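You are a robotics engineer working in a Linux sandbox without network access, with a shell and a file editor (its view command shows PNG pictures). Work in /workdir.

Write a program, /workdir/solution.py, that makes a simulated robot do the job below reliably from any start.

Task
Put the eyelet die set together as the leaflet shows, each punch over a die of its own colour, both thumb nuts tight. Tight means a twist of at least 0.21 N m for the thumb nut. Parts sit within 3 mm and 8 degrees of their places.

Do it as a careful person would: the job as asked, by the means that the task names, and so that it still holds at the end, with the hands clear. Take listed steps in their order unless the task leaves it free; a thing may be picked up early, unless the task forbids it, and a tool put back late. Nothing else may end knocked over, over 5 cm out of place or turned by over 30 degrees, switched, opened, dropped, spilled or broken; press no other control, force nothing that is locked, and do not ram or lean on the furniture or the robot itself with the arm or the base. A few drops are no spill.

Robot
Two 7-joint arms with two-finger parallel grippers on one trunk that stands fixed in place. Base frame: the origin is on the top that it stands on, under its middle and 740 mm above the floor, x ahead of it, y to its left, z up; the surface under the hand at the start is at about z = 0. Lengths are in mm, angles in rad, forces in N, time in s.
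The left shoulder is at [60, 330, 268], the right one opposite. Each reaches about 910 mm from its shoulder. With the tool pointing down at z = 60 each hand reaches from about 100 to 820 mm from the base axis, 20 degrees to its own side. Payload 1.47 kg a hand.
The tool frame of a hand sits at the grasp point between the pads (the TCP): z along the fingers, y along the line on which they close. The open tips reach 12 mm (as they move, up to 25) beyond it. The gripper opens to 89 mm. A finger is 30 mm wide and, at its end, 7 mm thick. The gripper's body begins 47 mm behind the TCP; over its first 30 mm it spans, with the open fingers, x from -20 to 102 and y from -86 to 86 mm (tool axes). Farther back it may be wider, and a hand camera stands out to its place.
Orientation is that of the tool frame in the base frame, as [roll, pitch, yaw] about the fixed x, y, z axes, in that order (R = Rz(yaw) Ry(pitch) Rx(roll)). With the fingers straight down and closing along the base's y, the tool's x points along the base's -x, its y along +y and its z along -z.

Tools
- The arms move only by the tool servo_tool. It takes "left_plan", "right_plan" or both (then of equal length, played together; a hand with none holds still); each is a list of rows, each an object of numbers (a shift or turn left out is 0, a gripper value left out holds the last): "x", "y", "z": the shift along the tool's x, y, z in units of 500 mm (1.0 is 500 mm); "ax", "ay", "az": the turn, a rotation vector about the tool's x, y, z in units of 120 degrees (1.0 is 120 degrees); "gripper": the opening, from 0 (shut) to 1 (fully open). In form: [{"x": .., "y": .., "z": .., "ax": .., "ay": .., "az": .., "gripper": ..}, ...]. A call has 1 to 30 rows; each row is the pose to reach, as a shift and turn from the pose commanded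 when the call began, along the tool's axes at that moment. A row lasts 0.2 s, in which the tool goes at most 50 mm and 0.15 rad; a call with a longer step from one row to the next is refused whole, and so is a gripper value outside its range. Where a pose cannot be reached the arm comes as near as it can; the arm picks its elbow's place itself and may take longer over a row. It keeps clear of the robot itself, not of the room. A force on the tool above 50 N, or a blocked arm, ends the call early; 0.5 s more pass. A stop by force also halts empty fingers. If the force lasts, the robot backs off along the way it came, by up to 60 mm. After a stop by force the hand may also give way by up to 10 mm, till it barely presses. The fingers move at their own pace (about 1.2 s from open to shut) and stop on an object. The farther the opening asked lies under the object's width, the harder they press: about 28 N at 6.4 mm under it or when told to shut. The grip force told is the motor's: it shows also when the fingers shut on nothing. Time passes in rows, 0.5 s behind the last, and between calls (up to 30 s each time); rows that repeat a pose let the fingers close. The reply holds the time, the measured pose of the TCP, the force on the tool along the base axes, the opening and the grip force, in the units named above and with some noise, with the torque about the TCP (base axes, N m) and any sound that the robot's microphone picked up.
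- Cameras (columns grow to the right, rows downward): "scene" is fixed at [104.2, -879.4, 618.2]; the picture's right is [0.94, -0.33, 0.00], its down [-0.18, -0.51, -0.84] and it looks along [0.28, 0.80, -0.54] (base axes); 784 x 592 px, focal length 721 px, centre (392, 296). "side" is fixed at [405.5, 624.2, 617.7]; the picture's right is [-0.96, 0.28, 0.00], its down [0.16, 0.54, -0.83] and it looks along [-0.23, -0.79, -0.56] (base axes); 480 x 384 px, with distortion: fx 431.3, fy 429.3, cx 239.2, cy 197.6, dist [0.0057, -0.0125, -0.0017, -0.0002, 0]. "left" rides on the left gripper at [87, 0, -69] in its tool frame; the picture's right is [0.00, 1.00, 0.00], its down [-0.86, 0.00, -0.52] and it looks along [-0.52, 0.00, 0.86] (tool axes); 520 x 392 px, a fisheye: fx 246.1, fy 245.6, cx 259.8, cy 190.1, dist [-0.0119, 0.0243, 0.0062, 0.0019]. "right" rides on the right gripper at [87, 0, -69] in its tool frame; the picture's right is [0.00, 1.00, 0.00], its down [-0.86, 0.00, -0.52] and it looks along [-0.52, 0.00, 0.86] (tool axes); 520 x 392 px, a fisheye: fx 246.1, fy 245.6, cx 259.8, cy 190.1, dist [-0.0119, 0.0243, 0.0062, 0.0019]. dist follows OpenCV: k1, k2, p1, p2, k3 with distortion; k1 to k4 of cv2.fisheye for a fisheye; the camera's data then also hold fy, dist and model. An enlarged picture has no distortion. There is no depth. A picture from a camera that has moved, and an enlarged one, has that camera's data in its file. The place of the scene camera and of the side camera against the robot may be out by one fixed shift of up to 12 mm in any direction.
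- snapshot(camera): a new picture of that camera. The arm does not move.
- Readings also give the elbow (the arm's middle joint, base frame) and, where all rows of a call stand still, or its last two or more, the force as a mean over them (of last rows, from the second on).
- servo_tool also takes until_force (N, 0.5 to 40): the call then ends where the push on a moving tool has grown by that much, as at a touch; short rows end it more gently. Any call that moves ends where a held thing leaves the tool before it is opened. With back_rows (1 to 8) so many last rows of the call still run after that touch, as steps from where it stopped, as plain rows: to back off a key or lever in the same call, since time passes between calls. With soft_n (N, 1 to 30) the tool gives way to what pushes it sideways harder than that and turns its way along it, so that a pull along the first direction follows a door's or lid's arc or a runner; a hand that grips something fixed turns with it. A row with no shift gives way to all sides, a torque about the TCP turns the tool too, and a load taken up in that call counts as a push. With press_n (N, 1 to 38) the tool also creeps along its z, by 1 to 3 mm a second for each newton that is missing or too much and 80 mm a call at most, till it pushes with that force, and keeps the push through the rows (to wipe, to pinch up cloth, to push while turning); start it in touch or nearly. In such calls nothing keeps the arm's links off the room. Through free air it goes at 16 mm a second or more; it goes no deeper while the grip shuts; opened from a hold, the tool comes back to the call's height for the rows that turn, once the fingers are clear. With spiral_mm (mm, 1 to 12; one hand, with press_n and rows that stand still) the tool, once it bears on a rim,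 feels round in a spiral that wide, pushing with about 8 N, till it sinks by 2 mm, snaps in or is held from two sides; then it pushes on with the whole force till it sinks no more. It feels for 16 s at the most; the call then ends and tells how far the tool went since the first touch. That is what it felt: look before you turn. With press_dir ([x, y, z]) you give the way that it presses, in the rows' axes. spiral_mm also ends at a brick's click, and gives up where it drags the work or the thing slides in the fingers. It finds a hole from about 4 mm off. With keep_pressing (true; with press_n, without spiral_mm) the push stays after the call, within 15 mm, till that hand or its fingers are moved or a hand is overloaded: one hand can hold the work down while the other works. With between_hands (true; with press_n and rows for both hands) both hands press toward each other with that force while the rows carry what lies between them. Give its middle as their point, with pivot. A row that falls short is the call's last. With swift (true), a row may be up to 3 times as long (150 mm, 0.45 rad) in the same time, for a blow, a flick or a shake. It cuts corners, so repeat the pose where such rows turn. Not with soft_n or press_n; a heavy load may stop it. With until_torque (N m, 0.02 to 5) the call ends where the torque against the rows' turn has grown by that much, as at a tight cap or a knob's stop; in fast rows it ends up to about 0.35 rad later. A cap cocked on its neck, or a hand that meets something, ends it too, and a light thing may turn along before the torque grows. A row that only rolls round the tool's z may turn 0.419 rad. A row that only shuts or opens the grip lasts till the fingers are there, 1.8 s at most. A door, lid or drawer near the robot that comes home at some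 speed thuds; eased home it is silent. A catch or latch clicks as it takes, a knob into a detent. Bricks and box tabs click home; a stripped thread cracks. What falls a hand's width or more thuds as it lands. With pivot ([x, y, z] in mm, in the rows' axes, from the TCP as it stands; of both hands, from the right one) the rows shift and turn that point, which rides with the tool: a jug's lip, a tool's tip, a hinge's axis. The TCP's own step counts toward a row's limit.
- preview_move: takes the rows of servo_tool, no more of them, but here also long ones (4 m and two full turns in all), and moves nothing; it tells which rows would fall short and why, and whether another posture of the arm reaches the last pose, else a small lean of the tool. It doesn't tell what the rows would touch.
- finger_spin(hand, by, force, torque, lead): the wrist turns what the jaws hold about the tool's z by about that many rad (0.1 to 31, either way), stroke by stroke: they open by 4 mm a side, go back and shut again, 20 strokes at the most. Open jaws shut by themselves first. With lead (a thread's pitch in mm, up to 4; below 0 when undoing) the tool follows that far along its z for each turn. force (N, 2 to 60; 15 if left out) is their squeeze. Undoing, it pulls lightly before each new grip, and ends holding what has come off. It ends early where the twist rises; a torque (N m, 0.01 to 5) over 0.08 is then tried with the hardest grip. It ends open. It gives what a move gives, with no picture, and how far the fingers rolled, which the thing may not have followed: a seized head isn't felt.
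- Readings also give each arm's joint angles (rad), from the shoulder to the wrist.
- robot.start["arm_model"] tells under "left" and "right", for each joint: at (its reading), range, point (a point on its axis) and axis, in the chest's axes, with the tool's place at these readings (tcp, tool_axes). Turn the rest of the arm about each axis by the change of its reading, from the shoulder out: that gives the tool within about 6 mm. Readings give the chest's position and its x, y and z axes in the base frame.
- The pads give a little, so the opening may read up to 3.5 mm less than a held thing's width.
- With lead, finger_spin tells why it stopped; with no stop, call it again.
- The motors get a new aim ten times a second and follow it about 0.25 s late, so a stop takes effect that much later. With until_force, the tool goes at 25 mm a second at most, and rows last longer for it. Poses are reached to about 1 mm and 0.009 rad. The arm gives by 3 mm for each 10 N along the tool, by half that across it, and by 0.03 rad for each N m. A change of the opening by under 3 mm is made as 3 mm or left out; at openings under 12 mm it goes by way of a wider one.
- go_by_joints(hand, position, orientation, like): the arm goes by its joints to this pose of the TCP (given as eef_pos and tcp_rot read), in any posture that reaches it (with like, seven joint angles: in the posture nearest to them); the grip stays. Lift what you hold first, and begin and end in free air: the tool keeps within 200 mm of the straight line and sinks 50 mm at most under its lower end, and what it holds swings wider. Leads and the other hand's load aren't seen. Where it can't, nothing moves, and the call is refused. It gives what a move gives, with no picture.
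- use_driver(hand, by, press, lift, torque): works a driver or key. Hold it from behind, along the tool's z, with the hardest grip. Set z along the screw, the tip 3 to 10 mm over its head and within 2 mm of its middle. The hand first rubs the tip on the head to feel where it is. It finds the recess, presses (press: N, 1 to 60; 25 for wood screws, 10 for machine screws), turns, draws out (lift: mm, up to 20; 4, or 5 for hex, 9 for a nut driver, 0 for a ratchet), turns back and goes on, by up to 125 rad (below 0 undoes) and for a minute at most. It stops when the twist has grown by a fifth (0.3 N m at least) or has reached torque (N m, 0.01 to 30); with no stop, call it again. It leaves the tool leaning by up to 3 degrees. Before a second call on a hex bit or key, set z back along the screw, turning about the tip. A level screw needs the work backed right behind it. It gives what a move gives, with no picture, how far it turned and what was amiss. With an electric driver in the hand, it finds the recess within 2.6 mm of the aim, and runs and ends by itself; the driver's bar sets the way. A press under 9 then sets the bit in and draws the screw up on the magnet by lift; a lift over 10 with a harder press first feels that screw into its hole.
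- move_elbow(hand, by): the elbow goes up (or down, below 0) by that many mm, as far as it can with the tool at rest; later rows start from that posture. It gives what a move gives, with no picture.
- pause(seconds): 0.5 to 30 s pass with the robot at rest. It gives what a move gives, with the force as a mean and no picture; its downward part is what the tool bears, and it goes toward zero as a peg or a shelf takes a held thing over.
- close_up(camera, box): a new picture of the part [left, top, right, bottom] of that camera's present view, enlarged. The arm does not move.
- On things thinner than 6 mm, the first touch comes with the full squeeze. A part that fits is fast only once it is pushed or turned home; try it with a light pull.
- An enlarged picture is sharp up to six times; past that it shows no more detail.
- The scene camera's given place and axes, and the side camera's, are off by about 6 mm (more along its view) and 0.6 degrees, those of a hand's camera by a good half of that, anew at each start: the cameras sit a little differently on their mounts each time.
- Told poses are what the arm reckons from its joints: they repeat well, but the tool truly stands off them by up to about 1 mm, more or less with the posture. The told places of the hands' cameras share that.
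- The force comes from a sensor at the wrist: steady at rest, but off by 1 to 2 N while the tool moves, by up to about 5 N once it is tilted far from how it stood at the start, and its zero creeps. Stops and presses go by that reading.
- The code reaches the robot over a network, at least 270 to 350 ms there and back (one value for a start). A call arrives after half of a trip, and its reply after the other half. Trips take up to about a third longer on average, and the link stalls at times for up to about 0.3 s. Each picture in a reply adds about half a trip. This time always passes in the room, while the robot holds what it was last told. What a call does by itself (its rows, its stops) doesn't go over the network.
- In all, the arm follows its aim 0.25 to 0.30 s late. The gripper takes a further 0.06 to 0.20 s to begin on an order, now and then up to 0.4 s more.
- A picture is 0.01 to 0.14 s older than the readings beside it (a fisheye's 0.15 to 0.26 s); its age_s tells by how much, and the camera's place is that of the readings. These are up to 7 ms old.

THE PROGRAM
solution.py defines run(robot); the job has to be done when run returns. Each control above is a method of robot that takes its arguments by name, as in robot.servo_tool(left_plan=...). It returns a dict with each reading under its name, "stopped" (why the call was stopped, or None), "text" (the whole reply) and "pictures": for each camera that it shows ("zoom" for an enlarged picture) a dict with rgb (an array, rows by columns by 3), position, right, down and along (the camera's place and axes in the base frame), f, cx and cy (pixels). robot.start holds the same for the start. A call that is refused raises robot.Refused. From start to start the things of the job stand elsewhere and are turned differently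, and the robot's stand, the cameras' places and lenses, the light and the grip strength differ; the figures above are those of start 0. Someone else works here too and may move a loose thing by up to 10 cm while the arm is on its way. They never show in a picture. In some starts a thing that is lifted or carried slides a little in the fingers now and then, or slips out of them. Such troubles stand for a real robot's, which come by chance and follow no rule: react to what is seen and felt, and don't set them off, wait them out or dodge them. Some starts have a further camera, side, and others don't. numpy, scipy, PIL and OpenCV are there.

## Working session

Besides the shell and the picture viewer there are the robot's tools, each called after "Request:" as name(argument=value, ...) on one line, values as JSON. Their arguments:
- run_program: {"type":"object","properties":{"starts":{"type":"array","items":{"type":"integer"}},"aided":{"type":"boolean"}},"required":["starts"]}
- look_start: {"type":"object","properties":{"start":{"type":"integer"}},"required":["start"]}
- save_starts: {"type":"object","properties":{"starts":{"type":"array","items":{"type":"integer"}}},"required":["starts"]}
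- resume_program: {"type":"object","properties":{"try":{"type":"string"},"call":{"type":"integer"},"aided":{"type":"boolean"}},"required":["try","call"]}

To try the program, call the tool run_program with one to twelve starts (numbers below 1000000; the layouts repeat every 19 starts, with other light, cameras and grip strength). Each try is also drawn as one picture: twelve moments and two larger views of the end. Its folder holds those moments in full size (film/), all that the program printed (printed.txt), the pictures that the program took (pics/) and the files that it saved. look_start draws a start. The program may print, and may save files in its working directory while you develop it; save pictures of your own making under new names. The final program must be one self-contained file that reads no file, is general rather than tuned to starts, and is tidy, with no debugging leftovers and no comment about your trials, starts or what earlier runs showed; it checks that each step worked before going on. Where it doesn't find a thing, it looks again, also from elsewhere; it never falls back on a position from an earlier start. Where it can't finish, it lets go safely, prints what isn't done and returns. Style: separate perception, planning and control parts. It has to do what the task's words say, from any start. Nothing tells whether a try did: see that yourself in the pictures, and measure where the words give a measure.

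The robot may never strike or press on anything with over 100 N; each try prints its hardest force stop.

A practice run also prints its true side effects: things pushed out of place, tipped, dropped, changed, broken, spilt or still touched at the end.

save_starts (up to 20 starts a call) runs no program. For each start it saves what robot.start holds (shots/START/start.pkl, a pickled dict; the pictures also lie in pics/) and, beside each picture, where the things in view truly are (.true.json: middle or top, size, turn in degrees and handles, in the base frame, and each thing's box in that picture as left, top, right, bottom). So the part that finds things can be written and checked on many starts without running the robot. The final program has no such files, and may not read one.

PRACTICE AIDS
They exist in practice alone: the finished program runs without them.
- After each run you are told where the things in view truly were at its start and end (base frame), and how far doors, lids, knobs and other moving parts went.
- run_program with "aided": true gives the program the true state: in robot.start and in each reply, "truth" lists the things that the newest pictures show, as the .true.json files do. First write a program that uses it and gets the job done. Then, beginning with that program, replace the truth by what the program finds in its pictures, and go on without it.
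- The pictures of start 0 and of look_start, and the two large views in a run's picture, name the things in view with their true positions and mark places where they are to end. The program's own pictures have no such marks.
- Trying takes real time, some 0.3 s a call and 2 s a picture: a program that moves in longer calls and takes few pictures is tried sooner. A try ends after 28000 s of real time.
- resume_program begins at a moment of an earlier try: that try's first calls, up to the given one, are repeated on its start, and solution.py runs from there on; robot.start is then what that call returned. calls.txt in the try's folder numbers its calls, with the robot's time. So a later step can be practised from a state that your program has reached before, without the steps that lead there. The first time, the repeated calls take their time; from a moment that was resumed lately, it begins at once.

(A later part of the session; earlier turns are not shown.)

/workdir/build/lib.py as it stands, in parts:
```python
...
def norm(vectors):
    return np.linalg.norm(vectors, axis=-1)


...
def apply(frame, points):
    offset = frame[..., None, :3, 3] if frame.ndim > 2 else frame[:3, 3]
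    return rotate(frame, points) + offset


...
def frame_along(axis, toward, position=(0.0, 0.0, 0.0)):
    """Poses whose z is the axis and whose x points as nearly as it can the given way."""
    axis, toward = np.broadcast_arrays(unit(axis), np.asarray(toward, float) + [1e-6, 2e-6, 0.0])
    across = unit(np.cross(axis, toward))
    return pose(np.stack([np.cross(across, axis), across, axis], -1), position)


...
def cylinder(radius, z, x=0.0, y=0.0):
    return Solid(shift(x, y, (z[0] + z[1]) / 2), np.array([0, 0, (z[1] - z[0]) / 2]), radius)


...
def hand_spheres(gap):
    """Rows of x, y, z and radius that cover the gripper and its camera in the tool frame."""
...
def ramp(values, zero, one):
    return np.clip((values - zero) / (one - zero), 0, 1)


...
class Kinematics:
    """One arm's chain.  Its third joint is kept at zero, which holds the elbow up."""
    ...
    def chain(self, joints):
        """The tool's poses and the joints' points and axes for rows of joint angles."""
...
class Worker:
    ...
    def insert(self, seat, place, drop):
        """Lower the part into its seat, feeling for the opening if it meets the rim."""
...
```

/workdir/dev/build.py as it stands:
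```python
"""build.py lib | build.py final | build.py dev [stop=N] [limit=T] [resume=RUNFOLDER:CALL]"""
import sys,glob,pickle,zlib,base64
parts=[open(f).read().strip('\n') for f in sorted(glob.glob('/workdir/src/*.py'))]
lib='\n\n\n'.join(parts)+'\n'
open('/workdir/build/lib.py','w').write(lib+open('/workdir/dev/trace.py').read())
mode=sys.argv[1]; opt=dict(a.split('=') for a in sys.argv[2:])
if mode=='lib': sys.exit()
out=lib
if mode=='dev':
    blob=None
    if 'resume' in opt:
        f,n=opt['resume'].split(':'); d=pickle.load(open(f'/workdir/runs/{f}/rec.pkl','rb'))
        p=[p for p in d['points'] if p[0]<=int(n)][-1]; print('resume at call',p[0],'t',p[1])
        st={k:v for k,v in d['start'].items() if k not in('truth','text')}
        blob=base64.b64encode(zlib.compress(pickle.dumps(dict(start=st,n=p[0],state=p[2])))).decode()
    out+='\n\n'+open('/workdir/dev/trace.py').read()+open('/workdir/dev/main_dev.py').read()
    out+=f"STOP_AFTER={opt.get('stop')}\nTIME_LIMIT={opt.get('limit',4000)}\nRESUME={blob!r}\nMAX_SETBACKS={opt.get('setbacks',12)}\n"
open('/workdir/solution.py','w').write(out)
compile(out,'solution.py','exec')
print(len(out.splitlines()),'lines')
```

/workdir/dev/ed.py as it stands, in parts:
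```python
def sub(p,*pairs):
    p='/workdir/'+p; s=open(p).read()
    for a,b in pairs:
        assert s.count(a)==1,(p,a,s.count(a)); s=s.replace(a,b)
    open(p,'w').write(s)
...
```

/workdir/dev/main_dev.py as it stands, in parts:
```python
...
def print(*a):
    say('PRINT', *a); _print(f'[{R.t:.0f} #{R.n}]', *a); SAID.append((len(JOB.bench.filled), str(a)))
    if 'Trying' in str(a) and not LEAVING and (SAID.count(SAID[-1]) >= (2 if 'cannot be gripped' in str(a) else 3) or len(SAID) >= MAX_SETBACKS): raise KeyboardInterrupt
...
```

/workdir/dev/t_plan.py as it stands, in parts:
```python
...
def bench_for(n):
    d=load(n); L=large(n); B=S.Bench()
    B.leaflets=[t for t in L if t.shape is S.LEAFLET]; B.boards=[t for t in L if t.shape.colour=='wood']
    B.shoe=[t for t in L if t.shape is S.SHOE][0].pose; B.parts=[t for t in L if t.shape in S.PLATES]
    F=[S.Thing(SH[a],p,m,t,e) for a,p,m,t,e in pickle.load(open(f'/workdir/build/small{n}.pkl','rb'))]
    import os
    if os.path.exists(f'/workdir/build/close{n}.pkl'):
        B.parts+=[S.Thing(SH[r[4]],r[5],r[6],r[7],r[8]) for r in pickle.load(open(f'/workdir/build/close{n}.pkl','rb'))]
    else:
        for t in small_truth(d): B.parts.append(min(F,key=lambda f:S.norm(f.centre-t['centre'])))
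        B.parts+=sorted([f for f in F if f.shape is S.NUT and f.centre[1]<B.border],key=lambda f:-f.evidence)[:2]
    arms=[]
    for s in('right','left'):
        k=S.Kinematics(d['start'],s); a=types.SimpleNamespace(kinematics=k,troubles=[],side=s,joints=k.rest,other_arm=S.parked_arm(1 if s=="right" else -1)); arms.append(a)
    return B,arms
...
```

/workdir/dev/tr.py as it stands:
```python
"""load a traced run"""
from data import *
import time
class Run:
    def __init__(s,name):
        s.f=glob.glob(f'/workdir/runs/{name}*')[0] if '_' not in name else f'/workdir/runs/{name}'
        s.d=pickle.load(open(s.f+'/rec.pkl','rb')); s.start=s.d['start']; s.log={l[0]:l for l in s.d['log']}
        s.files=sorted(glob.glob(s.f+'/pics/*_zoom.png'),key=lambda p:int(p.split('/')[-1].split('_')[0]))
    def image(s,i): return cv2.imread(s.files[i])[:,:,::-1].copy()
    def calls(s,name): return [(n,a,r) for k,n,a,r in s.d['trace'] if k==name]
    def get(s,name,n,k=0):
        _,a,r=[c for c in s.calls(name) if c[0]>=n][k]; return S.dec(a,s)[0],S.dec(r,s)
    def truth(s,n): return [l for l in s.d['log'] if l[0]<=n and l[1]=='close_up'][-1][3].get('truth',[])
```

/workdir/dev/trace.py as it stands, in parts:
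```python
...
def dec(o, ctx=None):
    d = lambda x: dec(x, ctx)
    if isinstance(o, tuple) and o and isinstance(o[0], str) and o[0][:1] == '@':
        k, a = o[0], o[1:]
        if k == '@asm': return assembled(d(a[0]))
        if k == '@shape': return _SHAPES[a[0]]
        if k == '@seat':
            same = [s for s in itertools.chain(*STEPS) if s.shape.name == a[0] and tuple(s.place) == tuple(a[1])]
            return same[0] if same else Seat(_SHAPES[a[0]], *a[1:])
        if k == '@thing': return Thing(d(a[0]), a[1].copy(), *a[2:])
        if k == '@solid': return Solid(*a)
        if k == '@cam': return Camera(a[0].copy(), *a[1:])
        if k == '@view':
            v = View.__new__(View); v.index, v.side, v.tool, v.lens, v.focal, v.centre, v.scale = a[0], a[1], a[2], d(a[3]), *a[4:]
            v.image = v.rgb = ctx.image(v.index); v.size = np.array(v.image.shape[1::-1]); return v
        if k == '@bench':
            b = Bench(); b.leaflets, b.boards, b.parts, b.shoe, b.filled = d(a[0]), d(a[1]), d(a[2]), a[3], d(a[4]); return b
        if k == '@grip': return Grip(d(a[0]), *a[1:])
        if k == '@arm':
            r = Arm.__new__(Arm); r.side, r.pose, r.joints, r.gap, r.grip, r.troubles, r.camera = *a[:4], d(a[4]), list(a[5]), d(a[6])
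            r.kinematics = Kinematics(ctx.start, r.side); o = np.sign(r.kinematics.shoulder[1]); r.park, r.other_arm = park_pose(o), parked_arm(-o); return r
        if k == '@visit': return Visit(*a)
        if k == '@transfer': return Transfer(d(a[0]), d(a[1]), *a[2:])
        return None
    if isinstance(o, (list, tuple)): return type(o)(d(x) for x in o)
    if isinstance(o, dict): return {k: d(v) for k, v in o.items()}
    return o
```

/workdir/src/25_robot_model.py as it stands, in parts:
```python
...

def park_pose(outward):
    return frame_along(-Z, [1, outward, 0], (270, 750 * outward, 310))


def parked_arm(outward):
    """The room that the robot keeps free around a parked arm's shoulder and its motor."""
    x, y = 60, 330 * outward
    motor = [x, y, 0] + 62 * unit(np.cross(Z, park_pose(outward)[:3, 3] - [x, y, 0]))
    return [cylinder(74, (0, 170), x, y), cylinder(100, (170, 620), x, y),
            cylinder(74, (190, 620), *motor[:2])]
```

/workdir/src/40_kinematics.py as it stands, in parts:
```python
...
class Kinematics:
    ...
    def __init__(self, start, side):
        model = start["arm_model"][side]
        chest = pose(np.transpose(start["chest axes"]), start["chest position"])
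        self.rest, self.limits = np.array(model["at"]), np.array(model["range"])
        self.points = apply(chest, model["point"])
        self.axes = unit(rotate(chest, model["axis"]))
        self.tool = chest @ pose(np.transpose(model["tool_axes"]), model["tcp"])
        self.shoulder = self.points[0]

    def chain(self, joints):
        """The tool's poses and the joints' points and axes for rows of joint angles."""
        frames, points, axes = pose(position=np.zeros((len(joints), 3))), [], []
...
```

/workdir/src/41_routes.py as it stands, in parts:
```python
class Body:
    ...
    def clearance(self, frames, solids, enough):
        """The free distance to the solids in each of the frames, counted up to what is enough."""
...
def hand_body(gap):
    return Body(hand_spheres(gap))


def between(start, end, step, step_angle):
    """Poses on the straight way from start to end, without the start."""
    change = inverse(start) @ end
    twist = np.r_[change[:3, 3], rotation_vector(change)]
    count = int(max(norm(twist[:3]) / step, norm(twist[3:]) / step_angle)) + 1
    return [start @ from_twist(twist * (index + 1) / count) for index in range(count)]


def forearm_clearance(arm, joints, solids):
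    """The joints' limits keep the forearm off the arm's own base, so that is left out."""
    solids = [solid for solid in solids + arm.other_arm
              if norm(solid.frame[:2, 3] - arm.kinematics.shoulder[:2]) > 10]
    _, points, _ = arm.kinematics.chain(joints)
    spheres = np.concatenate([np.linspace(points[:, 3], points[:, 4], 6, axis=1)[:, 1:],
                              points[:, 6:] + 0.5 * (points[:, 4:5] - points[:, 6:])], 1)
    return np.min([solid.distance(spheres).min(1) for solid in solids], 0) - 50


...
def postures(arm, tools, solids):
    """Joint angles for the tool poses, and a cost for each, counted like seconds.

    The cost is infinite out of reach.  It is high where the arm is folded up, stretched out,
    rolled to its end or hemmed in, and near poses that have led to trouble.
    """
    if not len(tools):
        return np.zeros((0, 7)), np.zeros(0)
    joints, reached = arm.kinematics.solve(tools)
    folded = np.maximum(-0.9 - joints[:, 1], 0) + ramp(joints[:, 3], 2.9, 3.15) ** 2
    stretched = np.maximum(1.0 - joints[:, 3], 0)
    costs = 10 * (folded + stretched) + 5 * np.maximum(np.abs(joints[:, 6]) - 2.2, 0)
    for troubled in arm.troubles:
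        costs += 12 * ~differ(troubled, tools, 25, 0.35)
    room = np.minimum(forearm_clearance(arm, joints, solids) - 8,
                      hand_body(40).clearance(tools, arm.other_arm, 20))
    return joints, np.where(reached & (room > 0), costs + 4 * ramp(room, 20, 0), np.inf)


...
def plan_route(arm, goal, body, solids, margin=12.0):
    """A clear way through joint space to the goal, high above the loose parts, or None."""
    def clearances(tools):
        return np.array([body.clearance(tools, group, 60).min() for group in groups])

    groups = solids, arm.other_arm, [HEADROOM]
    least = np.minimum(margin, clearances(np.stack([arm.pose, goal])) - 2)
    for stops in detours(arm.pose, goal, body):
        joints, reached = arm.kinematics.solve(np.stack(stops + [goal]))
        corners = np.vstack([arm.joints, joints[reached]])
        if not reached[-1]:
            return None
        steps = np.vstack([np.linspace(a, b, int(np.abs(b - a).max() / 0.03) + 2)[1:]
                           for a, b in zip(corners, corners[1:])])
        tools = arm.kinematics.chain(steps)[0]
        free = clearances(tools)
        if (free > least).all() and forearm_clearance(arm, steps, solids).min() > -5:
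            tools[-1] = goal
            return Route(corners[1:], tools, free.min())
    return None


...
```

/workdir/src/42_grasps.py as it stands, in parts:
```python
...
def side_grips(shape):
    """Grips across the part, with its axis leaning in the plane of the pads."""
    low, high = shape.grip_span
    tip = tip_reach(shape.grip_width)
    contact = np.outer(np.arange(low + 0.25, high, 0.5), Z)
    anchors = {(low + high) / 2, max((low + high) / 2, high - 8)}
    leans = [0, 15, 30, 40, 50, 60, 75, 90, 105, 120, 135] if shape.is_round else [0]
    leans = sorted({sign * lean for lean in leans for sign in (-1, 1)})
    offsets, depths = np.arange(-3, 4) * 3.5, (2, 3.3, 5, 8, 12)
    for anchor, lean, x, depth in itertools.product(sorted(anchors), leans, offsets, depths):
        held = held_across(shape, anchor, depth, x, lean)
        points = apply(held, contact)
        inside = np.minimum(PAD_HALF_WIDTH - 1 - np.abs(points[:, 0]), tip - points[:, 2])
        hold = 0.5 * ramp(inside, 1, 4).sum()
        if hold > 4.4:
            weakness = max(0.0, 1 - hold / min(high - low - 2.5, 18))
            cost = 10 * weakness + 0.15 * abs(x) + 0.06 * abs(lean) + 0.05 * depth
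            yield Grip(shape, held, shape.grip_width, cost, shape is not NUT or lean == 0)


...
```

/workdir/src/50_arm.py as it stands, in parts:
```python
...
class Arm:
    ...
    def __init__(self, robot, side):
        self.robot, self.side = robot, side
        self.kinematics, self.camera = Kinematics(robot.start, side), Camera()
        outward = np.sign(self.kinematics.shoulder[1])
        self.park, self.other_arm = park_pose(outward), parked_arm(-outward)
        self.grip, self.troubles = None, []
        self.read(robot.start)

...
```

```bash
cd /workdir; cat > /tmp/p.py <<'E'
import sys; sys.path.insert(0,'/workdir/dev')
from tr import *
for name in sys.argv[1:]:
  R=Run(name); last=None
  for n,(_,nm,kw,r) in R.log.items():
    if isinstance(r,dict) and 'would meet' in r.get('text',''):
        s='left' if 'left_plan' in kw else 'right'; K=S.Kinematics(R.start,s); q=np.array(r[s+'_joint angles'])
        if last is not None and np.abs(q-last).max()<.03: continue
        last=q
        T,pts,ax=K.chain(q[None]); T=T[0]; pts=pts[0]; c=np.array([60,-K.shoulder[1]])
        h=S.hand_spheres(30); H=S.apply(T,h[:,:3]); dd=S.norm(H[:,:2]-c)-h[:,3]; i=dd.argmin()
        az=lambda p: round(np.degrees(np.arctan2(*(p[:2]-c)[::-1])))
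        print(n,s,'other' if 'other arm' in r['text'] else 'body','hand',round(dd[i]),az(H[i]),round(H[i,2]),h[i,:3],'| j5',round(S.norm(pts[4,:2]-c)),az(pts[4]),round(pts[4,2]),'| j7',round(S.norm(pts[6,:2]-c)),az(pts[6]),round(pts[6,2]),q)
E
python3 /tmp/p.py 028_start18 026_start2 026_start0 026_start9 025_start4| cut -c1-200 | head -40; python3 - <<'E'
import sys; sys.path.insert(0,'/workdir/dev')
from tr import *
R=Run('028_start18'); m=R.start['arm_model']['right']; print(np.array(m['point']),np.array(m['axis']),np.array(m['range']),m['at'],m['tcp'])
l=[l for l in R.d['log'] if l[1]=='servo_tool'][-1][3]; print({k:v for k,v in l.items() if 'left' in k})
E
```

```text
497 right other hand 122 -55 288 [105.   7. -90.] | j5 315 -68 402 | j7 245 -52 334 [ 1.17  0.07  0.09  2.18 -0.06  0.57 -1.21]
508 right other hand 117 -59 282 [105.   7. -90.] | j5 318 -70 390 | j7 241 -55 324 [ 1.16  0.06  0.12  2.23 -0.05  0.5  -1.16]
523 right other hand 117 -26 172 [-16.   -21.5   24.67] | j5 267 -43 409 | j7 223 -28 313 [ 1.27  0.48 -0.12  1.6   0.62  1.17  0.92]
527 right other hand 128 -39 168 [-16.   -21.5   24.67] | j5 270 -48 410 | j7 224 -33 315 [ 1.26  0.38 -0.07  1.73  0.53  1.06  0.5 ]
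98 left other hand 118 80 277 [105.  -7. -90.] | j5 306 73 406 | j7 233 64 316 [ 0.63  0.04  0.71  2.21  0.19  0.82 -1.18]
222 left other hand 131 88 282 [105.  -7. -90.] | j5 295 75 413 | j7 232 65 318 [-0.42 -0.19  1.72  2.19  0.51  0.93 -1.57]
266 left other hand 130 88 280 [105.  -7. -90.] | j5 307 73 406 | j7 231 65 316 [ 0.08  0.1   1.29  2.21  0.14  0.82 -1.3 ]
67 right other hand 143 -51 376 [   0.    0. -240.] | j5 233 -63 423 | j7 254 -53 309 [ 1.3   0.28  0.05  1.84 -0.48  1.62 -2.56]
[[  60.  -330.     0. ]
 [  60.  -330.     0. ]
 [  47.9 -431.4  274.7]
 [  91.8 -405.   286.3]
 [ 377.4 -201.5  268.1]
 [ 377.4 -201.5  268.1]
 [ 436.4 -153.8  171. ]] [[ 0.    0.    1.  ]
 [-0.99  0.12  0.  ]
 [-0.04 -0.35  0.94]
 [-0.55  0.79  0.27]
 [ 0.75  0.61 -0.26]
 [-0.63  0.78 -0.  ]
 [-0.   -0.   -1.  ]] [[-3.05  3.05]
 [-2.02  2.06]
 [-3.05  3.05]
 [-0.05  3.16]
 [-3.05  3.05]
 [-1.66  3.11]
 [-3.05  3.05]] [1.45194, -0.35587, -0.8793, 2.08008, -0.28309, 1.30568, -2.46126] [436.4, -154.0, 21.2]
{'left_eef_pos': [270.7, 750.0, 308.9], 'left_tcp_rot': [3.14, 0.0, 0.785], 'left_ft_force': [0.3, 0.0, 0.4], 'left_moment': [0.0, 0.04, 0.01], 'left_finger_gap': 26.4, 'left_finger_force': 0.2, 'left_joint angles': [-0.976, -0.033, -0.129, 1.845, -0.002, 1.33, -0.319], 'left_elbow': [77.9, 369.1, 563.0]}
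```

View /workdir/runs/028_start18/film.png

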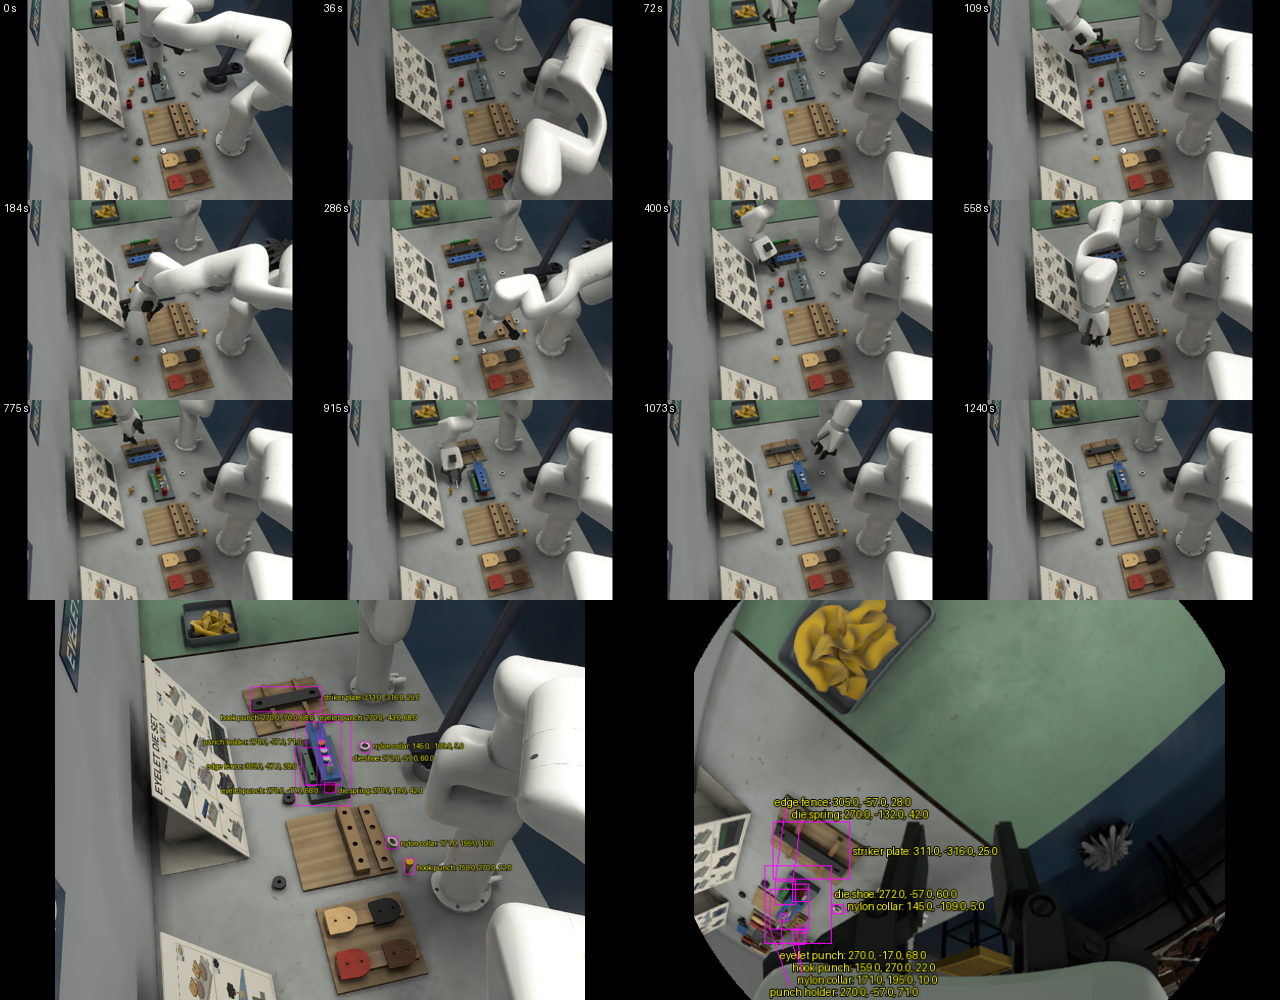

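```bash
cd /workdir; cat > /tmp/e.py <<'E'
import sys; sys.path.insert(0,'/workdir/dev')
from ed import *
between('src/25_robot_model.py','\n\ndef park_pose',None,'')
sub('src/50_arm.py',
("""        self.park, self.other_arm = park_pose(outward), parked_arm(-outward)
""","""        self.park = frame_along(-Z, [1, outward, 0], (270, 750 * outward, 310))
"""))
sub('src/40_kinematics.py',
("""        self.shoulder = self.points[0]
""","""        self.shoulder = self.points[0]
        self.other_arm = [cylinder(radius, z, *self.shoulder[:2] * [1, -1])
                          for radius, z in ((98, (0, 160)), (133, (160, 620)))]
"""))
sub('src/41_routes.py',
("solids + arm.other_arm","solids + arm.kinematics.other_arm"),
("solids, arm.other_arm, [","solids, arm.kinematics.other_arm, ["),
("""    room = np.minimum(forearm_clearance(arm, joints, solids) - 8,
                      hand_body(40).clearance(tools, arm.other_arm, 20))
    return joints, np.where(reached & (room > 0), costs + 4 * ramp(room, 20, 0), np.inf)
""","""    room = hand_body(40).clearance(tools, arm.kinematics.other_arm, 60)
    reached &= (room > 0) & (forearm_clearance(arm, joints, solids) > 8)
    return joints, np.where(reached, costs + 12 * ramp(room, 60, 0), np.inf)
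"""))
sub('src/42_grasps.py',("if shape.is_round else [0]\n    leans","if shape.is_round else [0, 15, 28]\n    leans"),
("cost = 10 * weakness + 0.15 * abs(x) + 0.06 * abs(lean) + 0.05 * depth","cost = 10 * weakness + 0.15 * abs(x) + 0.06 * abs(lean) + 0.05 * depth\n            cost += 3 * (lean != 0 and not shape.is_round)"))
sub('dev/trace.py',("; o = np.sign(r.kinematics.shoulder[1]); r.park, r.other_arm = park_pose(o), parked_arm(-o); return r","; return r"))
sub('dev/t_plan.py',(',other_arm=S.parked_arm(1 if s=="right" else -1)',''))
E
python3 /tmp/e.py; python3 dev/build.py dev; cd dev; time ./par.sh t_plan.py 2 3 8 18
```

```text
2569 lines
2
113s
  eyelet die-39 at(474,80) tilt0: r c14 lean15 g3 p1 way2 gap+14 12s
  eyelet die-13 at(114,164) tilt0: r c22 lean30 g4 p8 way2 gap+14 13s
  hook die13 at(315,22) tilt0: r c16 lean15 g4 p1 way2 gap+14 27s
  hook die39 at(378,-261) tilt0: r c22 lean30 g5 p2 way2 gap+14 15s
  punch holder0 at(309,-349) tilt0: r c18 lean28 g5 p2 way2 gap+14 12s
  eyelet punch-13 at(170,199) tilt81: l c16 lean105 g8 p6 way2 gap+14 REST tilt81 7s
3
56s
  hook die13 at(170,-293) tilt0: r c18 lean30 g4 p5 way2 gap+14 12s
  hook die39 at(92,-120) tilt0: r c19 lean15 g2 p2 way2 gap+14 3s
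  eyelet punch-13 at(167,6) tilt81: l c26 lean-60 g7 p3 way2 gap+8 2s
  thumb nut75 at(170,-248) tilt0: r c12 lean30 g7 p3 way2 gap+14 REST tilt0 5s
8
54s
  thumb nut75 at(129,224) tilt0: l c11 lean30 g7 p3 way2 gap+14 REST tilt0 4s
18
93s
  eyelet die-13 at(348,306) tilt164: l c25 lean105 g10 p7 way2 gap+14 REST tilt90 43s
  eyelet punch-39 at(413,-64) tilt81: r c9 lean90 g6 p2 way2 gap+14 REST tilt81 8s
  eyelet punch-13 at(122,37) tilt81: r c15 lean120 g11 p2 way2 gap+14 REST tilt81 5s
  collar75 at(172,195) tilt27: r c20 lean60 g6 p9 way2 gap+14 4s
real	3m25.056s
user	5m15.619s
sys	0m1.158s
```

Request:
run_program(starts=[13,17], aided=true)

```text
start 13: the program ran to its end; ended at 1651 s after 775 calls; force stops 0; side effects: none; picture: runs/029_start13/film.png
truly, at the start (base frame, mm): die shoe middle [265.0, -68.0, 60.0], turned 2.0 degrees; eyelet die middle [161.0, 103.0, 13.0], turned 70.0 degrees; eyelet punch middle [162.0, 295.0, 7.0], turned 43.0 degrees; eyelet die middle [486.0, 37.0, 13.0], turned -36.0 degrees; eyelet punch middle [494.0, 222.0, 7.0], turned 174.0 degrees; hook die middle [407.0, 197.0, 20.0], turned -56.0 degrees; hook punch middle [485.0, 174.0, 22.0], turned 131.0 degrees; hook die middle [328.0, 338.0, 11.0], turned -91.0 degrees; hook punch middle [398.0, 2.0, 22.0], turned -1.0 degrees; die spring middle [522.0, 301.0, 22.0], turned -90.0 degrees; nylon collar middle [291.0, 35.0, 5.0], turned -164.0 degrees; die spring middle [446.0, -27.0, 22.0], turned 169.0 degrees; nylon collar middle [225.0, 28.0, 5.0], turned 85.0 degrees; punch holder middle [280.0, -198.0, 28.0], turned 173.0 degrees; striker plate middle [271.0, -272.0, 25.0], turned 173.0 degrees; edge fence middle [263.0, -333.0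, 29.0], turned 173.0 degrees
truly, at the end (base frame, mm): die shoe middle [266.0, -68.0, 60.0], turned 2.0 degrees; eyelet die middle [253.0, -71.0, 23.0], turned 157.0 degrees; eyelet punch middle [253.0, -71.0, 68.0], turned -39.0 degrees; eyelet die middle [226.0, -72.0, 23.0], turned -20.0 degrees; eyelet punch middle [227.0, -73.0, 68.0], turned -151.0 degrees; hook die middle [305.0, -69.0, 21.0], turned -143.0 degrees; hook punch middle [305.0, -69.0, 68.0], turned 106.0 degrees; hook die middle [279.0, -71.0, 21.0], turned -137.0 degrees; hook punch middle [278.0, -70.0, 68.0], turned -5.0 degrees; die spring middle [341.0, -67.0, 42.0], turned -129.0 degrees; nylon collar middle [340.0, -68.0, 108.0], turned -56.0 degrees; die spring middle [191.0, -74.0, 42.0], turned 141.0 degrees; nylon collar middle [191.0, -75.0, 102.0], turned 108.0 degrees; punch holder middle [265.0, -71.0, 71.0], turned 2.0 degrees; striker plate middle [266.0, -71.0, 96.0], turned -178.0 degrees; edge fence middle [264.0, -36.0, 28.0], turned -178.0 degrees
[1014 #481] Trying again: the fingers did not close on the collar
[1196 #578] Trying again: the collar does not go in
filled 17 tight 2 t 1651.0 calls 775 cpu 305 real 2493

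start 17: the program ran to its end; ended at 1482 s after 715 calls; force stops 0; side effects: none; picture: runs/029_start17/film.png
truly, at the start (base frame, mm): die shoe middle [328.0, -103.0, 60.0], turned -84.0 degrees; eyelet die middle [499.0, 117.0, 13.0], turned -139.0 degrees; eyelet punch middle [440.0, -135.0, 7.0], turned -180.0 degrees; eyelet die middle [197.0, -17.0, 13.0], turned 172.0 degrees; eyelet punch middle [456.0, 268.0, 7.0], turned -44.0 degrees; hook die middle [416.0, -9.0, 11.0], turned 55.0 degrees; hook punch middle [207.0, -99.0, 22.0], turned -36.0 degrees; hook die middle [190.0, 206.0, 11.0], turned 41.0 degrees; hook punch middle [228.0, -220.0, 22.0], turned -155.0 degrees; die spring middle [166.0, 102.0, 22.0], turned -92.0 degrees; nylon collar middle [130.0, -21.0, 5.0], turned -148.0 degrees; die spring middle [380.0, 152.0, 31.0], turned 173.0 degrees; nylon collar middle [423.0, -75.0, 5.0], turned 179.0 degrees; punch holder middle [396.0, -303.0, 28.0], turned 175.0 degrees; striker plate middle [390.0, -377.0, 25.0], turned 175.0 degrees; edge fence middle [385.0, -438.0, 29.0], turned 175.0 degrees
truly, at the end (base frame, mm): die shoe middle [328.0, -103.0, 60.0], turned -84.0 degrees; eyelet die middle [324.0, -91.0, 23.0], turned -79.0 degrees; eyelet punch middle [321.0, -65.0, 68.0], turned -119.0 degrees; eyelet die middle [321.0, -64.0, 23.0], turned -169.0 degrees; eyelet punch middle [324.0, -90.0, 68.0], turned -111.0 degrees; hook die middle [327.0, -117.0, 21.0], turned -3.0 degrees; hook punch middle [327.0, -116.0, 68.0], turned 96.0 degrees; hook die middle [329.0, -142.0, 21.0], turned 161.0 degrees; hook punch middle [330.0, -142.0, 68.0], turned 101.0 degrees; die spring middle [333.0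, -178.0, 42.0], turned -129.0 degrees; nylon collar middle [334.0, -177.0, 108.0], turned 138.0 degrees; die spring middle [317.0, -28.0, 42.0], turned 153.0 degrees; nylon collar middle [317.0, -28.0, 102.0], turned -165.0 degrees; punch holder middle [325.0, -103.0, 71.0], turned -84.0 degrees; striker plate middle [325.0, -103.0, 96.0], turned -84.0 degrees; edge fence middle [360.0, -100.0, 28.0], turned -84.0 degrees
[1051 #520] Trying again: held like this, the collar cannot go to its seat
filled 17 tight 2 t 1482.1 calls 715 cpu 286 real 2163
```

```bash
cd /workdir; grep -v "plan_move\|swing\|fit_in_hand" runs/029_start17/log.txt | cut -c1-200 | awk -F'[# ]' '$3>=545' | grep -v "roll -" | cut -c1-210
```

```text
[1105 #547 p212]   fit_die_set die shoe[ 327.9 -103.5   60.4] tilt0.2 m0.70 t0.27 e515 | d[-0.11 -0.46  0.37] tilt0 dyaw-0.30 moved[-0.34  0.09  0.12] 
[1112 #549 p212]   insert drop 0.3 at[0.45 0.15 0.05] F[ 0.  -0.7  0.8] 
[1120 #555 p214]   fit_die_set die shoe[ 328.1 -103.9   59.3] tilt0.2 m0.80 t0.27 e637 | d[ 0.14 -0.89 -0.67] tilt0 dyaw-0.31 moved[ 0.34 -0.29 -0.92] (2s)
[1120 #555 p214]   fit_at_seat collar[ 333.1 -178.7  102.5] tilt0.3 m0.96 t0.83 e255 | d[ 0.05 -0.75 -0.51] tilt0 error 0.3 
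[1120 #555 p214] FILL thumb nut -75
[1133 #561 p217]   inspect thumb nut[ 457.9 -233.     7.5] tilt0.0 m0.78 t1.00 e282 (2s)
[1160 #572 p221]   fit_die_set die shoe[ 327.9 -102.5   60.4] tilt0.1 m0.60 t0.49 e360 | d[-0.12  0.46  0.39] tilt0 dyaw-0.13 moved[-0.38  1.41  0.14] 
[1165 #576 p223]   fit_die_set die shoe[ 327.7 -103.2   60.2] tilt0.1 m0.60 t0.50 e356 | d[-0.29 -0.17  0.21] tilt0 dyaw-0.24 moved[-0.19 -0.66 -0.04] 
[1170 #578 p223]    stop: stopped in row 5 (right hand): the force on the tool changed by as much as was asked; the  [317.2 -29.2 141.6] F [-0.1, -0.6, 1.1] M [0.1, -0.08, 0.01] gap 30.0 []
[1170 #578 p223]   insert drop -2 at[ 0.48  0.48 -0.08] F[-0.1 -0.6  1.1] 
[1188 #586 p225]   fit_die_set die shoe[ 327.7 -103.5   59.9] tilt0.1 m0.65 t0.57 e521 | d[-0.33 -0.55 -0.08] tilt0 dyaw-0.14 moved[-0.23 -0.28 -0.33] (2s)
[1188 #586 p225]   fit_at_seat thumb nut[317.4 -29.6 122.8] tilt0.4 m0.61 t1.00 e140 error 1.3 
[1188 #586 p225] FILL thumb nut 75
[1201 #592 p228]   inspect thumb nut[ 159.3 -112.8    7.5] tilt0.0 m0.80 t1.00 e277 (2s)
[1225 #603 p232]   fit_die_set die shoe[ 327.8 -103.2   65. ] tilt0.0 m0.64 t0.52 e450 | d[-0.22 -0.21  0.45] tilt0 dyaw-0.17 moved[0.26 0.35 0.2 ] 
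[1230 #607 p234]   fit_die_set die shoe[ 328.1 -103.5   64.6] tilt0.1 m0.58 t0.50 e368 | d[ 0.12 -0.47  0.1 ] tilt0 dyaw-0.22 moved[ 0.34 -0.44 -0.15] 
[1235 #609 p234]    stop: stopped in row 5 (right hand): the force on the tool changed by as much as was asked; the  [ 332.4 -177.4  147.5] F [-0.5, -1.0, 1.1] M [0.11, -0.01, -0.01] gap 30.0 []
[1239 #612 p234]    stop: stopped in row 4 (right hand): the force on the tool changed by as much as was asked; the  [ 333.8 -178.2  142.4] F [-0.7, -1.2, 0.7] M [0.16, -0.01, -0.01] gap 30.0 []
[1239 #612 p234]   insert drop -2 at[ 0.41  1.31 -0.17] F[-0.7 -1.2  0.7] 
[1260 #623 p236]   fit_die_set die shoe[ 327.7 -103.6   64.2] tilt0.3 m0.80 t0.56 e980 | d[-0.24 -0.63 -0.3 ] tilt0 dyaw-0.11 moved[-0.09 -0.17 -0.55] (2s)
[1260 #623 p236]   fit_at_seat thumb nut[ 333.3 -178.6  121.8] tilt0.2 m0.69 t1.00 e174 error 0.8 
[1260 #623 p236] TIGHTEN -75
[1272 #627 p237]   fit_die_set die shoe[ 327.7 -103.5   64.8] tilt0.1 m0.64 t0.58 e494 | d[-0.32 -0.47  0.33] tilt0 dyaw-0.06 moved[-0.45  0.27  0.08] 
[1282 #630 p237]   roll 4.71 {'until_torque': 0.12} -> False j7 2.33 F[-2.7 -1.5  0.8] M[ 0.11 -0.05  0.01] gap29.7 
[1294 #635 p237]   roll 4.71 {'until_torque': 0.12} -> False j7 2.33 F[0.5 1.  0.8] M[ 0.07 -0.05 -0.03] gap29.7 
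[1306 #640 p237]   roll 4.71 {'until_torque': 0.12} -> False j7 2.31 F[ 0.7 -3.   1. ] M[ 0.05 -0.07  0.01] gap29.7 
[1318 #645 p237]   roll 4.71 {'until_torque': 0.12} -> False j7 2.31 F[0. 0. 1.] M[ 0.07 -0.03 -0.04] gap30.0 
[1331 #650 p237]   roll 4.71 {'until_torque': 0.12} -> False j7 2.31 F[0.7 0.6 0.8] M[ 0.1  -0.04 -0.04] gap30.0 
[1344 #655 p237]   roll 4.71 {'until_torque': 0.12} -> False j7 2.30 F[ 0.8  0.6 -1.5] M[ 0.12 -0.02 -0.04] gap30.0 
[1356 #660 p237]   roll 4.71 {'until_torque': 0.12} -> False j7 2.31 F[0.2 2.2 1.1] M[0.12 0.02 0.02] gap30.0 
[1370 #665 p237]    stop: stopped in row 16 (right hand): the torque grew by the amount asked; the commanded pose is [317.5 -29.9 133.7] F [0.1, -0.9, 1.0] M [0.06, -0.02, -0.04] gap 30.0 []
[1370 #665 p237]   roll 4.71 {'until_torque': 0.12} -> True j7 2.29 F[ 0.1 -0.9  1. ] M[ 0.06 -0.02 -0.04] gap30.0 
[1382 #670 p237]    stop: stopped in row 12 (right hand): the torque grew by the amount asked; the commanded pose is [317.6 -28.8 134.6] F [-0.3, -0.6, 1.2] M [0.08, -0.01, 0.04] gap 28.7 []
[1382 #670 p237]   roll 1.40 {'until_torque': 0.27} -> True j7 -1.83 F[-0.3 -0.6  1.2] M[ 0.08 -0.01  0.04] gap28.7 
[1385 #672 p237] TIGHTEN 75
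[1388 #675 p238]   fit_die_set die shoe[ 328.1 -103.2   64.8] tilt0.2 m0.49 t0.51 e221 | d[ 0.12 -0.21  0.34] tilt0 dyaw-0.31 moved[0.48 0.51 0.09] 
[1396 #678 p238]    stop: stopped in row 5 (right hand): the torque grew by the amount asked; the commanded pose is  [ 333.3 -178.1  133.7] F [0.3, -0.4, 1.4] M [0.06, -0.01, -0.05] gap 29.7 []
[1396 #678 p238]   roll 4.71 {'until_torque': 0.12} -> True j7 -1.31 F[ 0.3 -0.4  1.4] M[ 0.06 -0.01 -0.05] gap29.7 
[1409 #683 p238]   roll 1.40 {'until_torque': 0.27} -> False j7 -1.08 F[-0.2 -0.6  1.3] M[ 0.05 -0.02  0.1 ] gap29.7 
[1422 #688 p238]   roll 1.40 {'until_torque': 0.27} -> False j7 -1.08 F[-0.2 -0.5  1.4] M[ 0.03 -0.01  0.06] gap28.7 
[1435 #693 p238]   roll 1.40 {'until_torque': 0.27} -> False j7 -1.08 F[-0.2 -0.9  1.6] M[ 0.07 -0.02  0.07] gap29.7 
[1450 #698 p238]    stop: stopped in row 28 (right hand): the torque grew by the amount asked; the commanded pose is [ 333.4 -177.8  134.2] F [-0.6, 0.6, 1.3] M [0.11, -0.03, -0.07] gap 28.7 []
[1450 #698 p238]   roll 1.40 {'until_torque': 0.27} -> True j7 -1.13 F[-0.6  0.6  1.3] M[ 0.11 -0.03 -0.07] gap28.7 
[1453 #700 p238] TIGHTEN -75
[1458 #703 p239]   fit_die_set die shoe[ 327.6 -103.4   61.2] tilt0.0 m0.49 t0.53 e220 | d[-0.42 -0.35  0.47] tilt0 dyaw-0.02 moved[-0.5  -0.34  0.22] 
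[1464 #706 p239]    stop: stopped in row 2 (right hand): the torque grew by the amount asked; the commanded pose is  [317.7 -29.1 134.6] F [-0.4, -1.0, 1.4] M [0.11, -0.05, -0.08] gap 28.7 []
[1464 #706 p239]   roll 4.71 {'until_torque': 0.12} -> True j7 -2.36 F[-0.4 -1.   1.4] M[ 0.11 -0.05 -0.08] gap28.7 
[1470 #711 p239]    stop: stopped in row 3 (right hand): the torque grew by the amount asked; the commanded pose is  [317.7 -29.  134.6] F [0.2, -0.3, 1.4] M [0.14, 0.01, -0.22] gap 28.7 []
[1470 #711 p239]   roll 1.40 {'until_torque': 0.27} -> True j7 -2.34 F[ 0.2 -0.3  1.4] M[ 0.14  0.01 -0.22] gap28.7 
```

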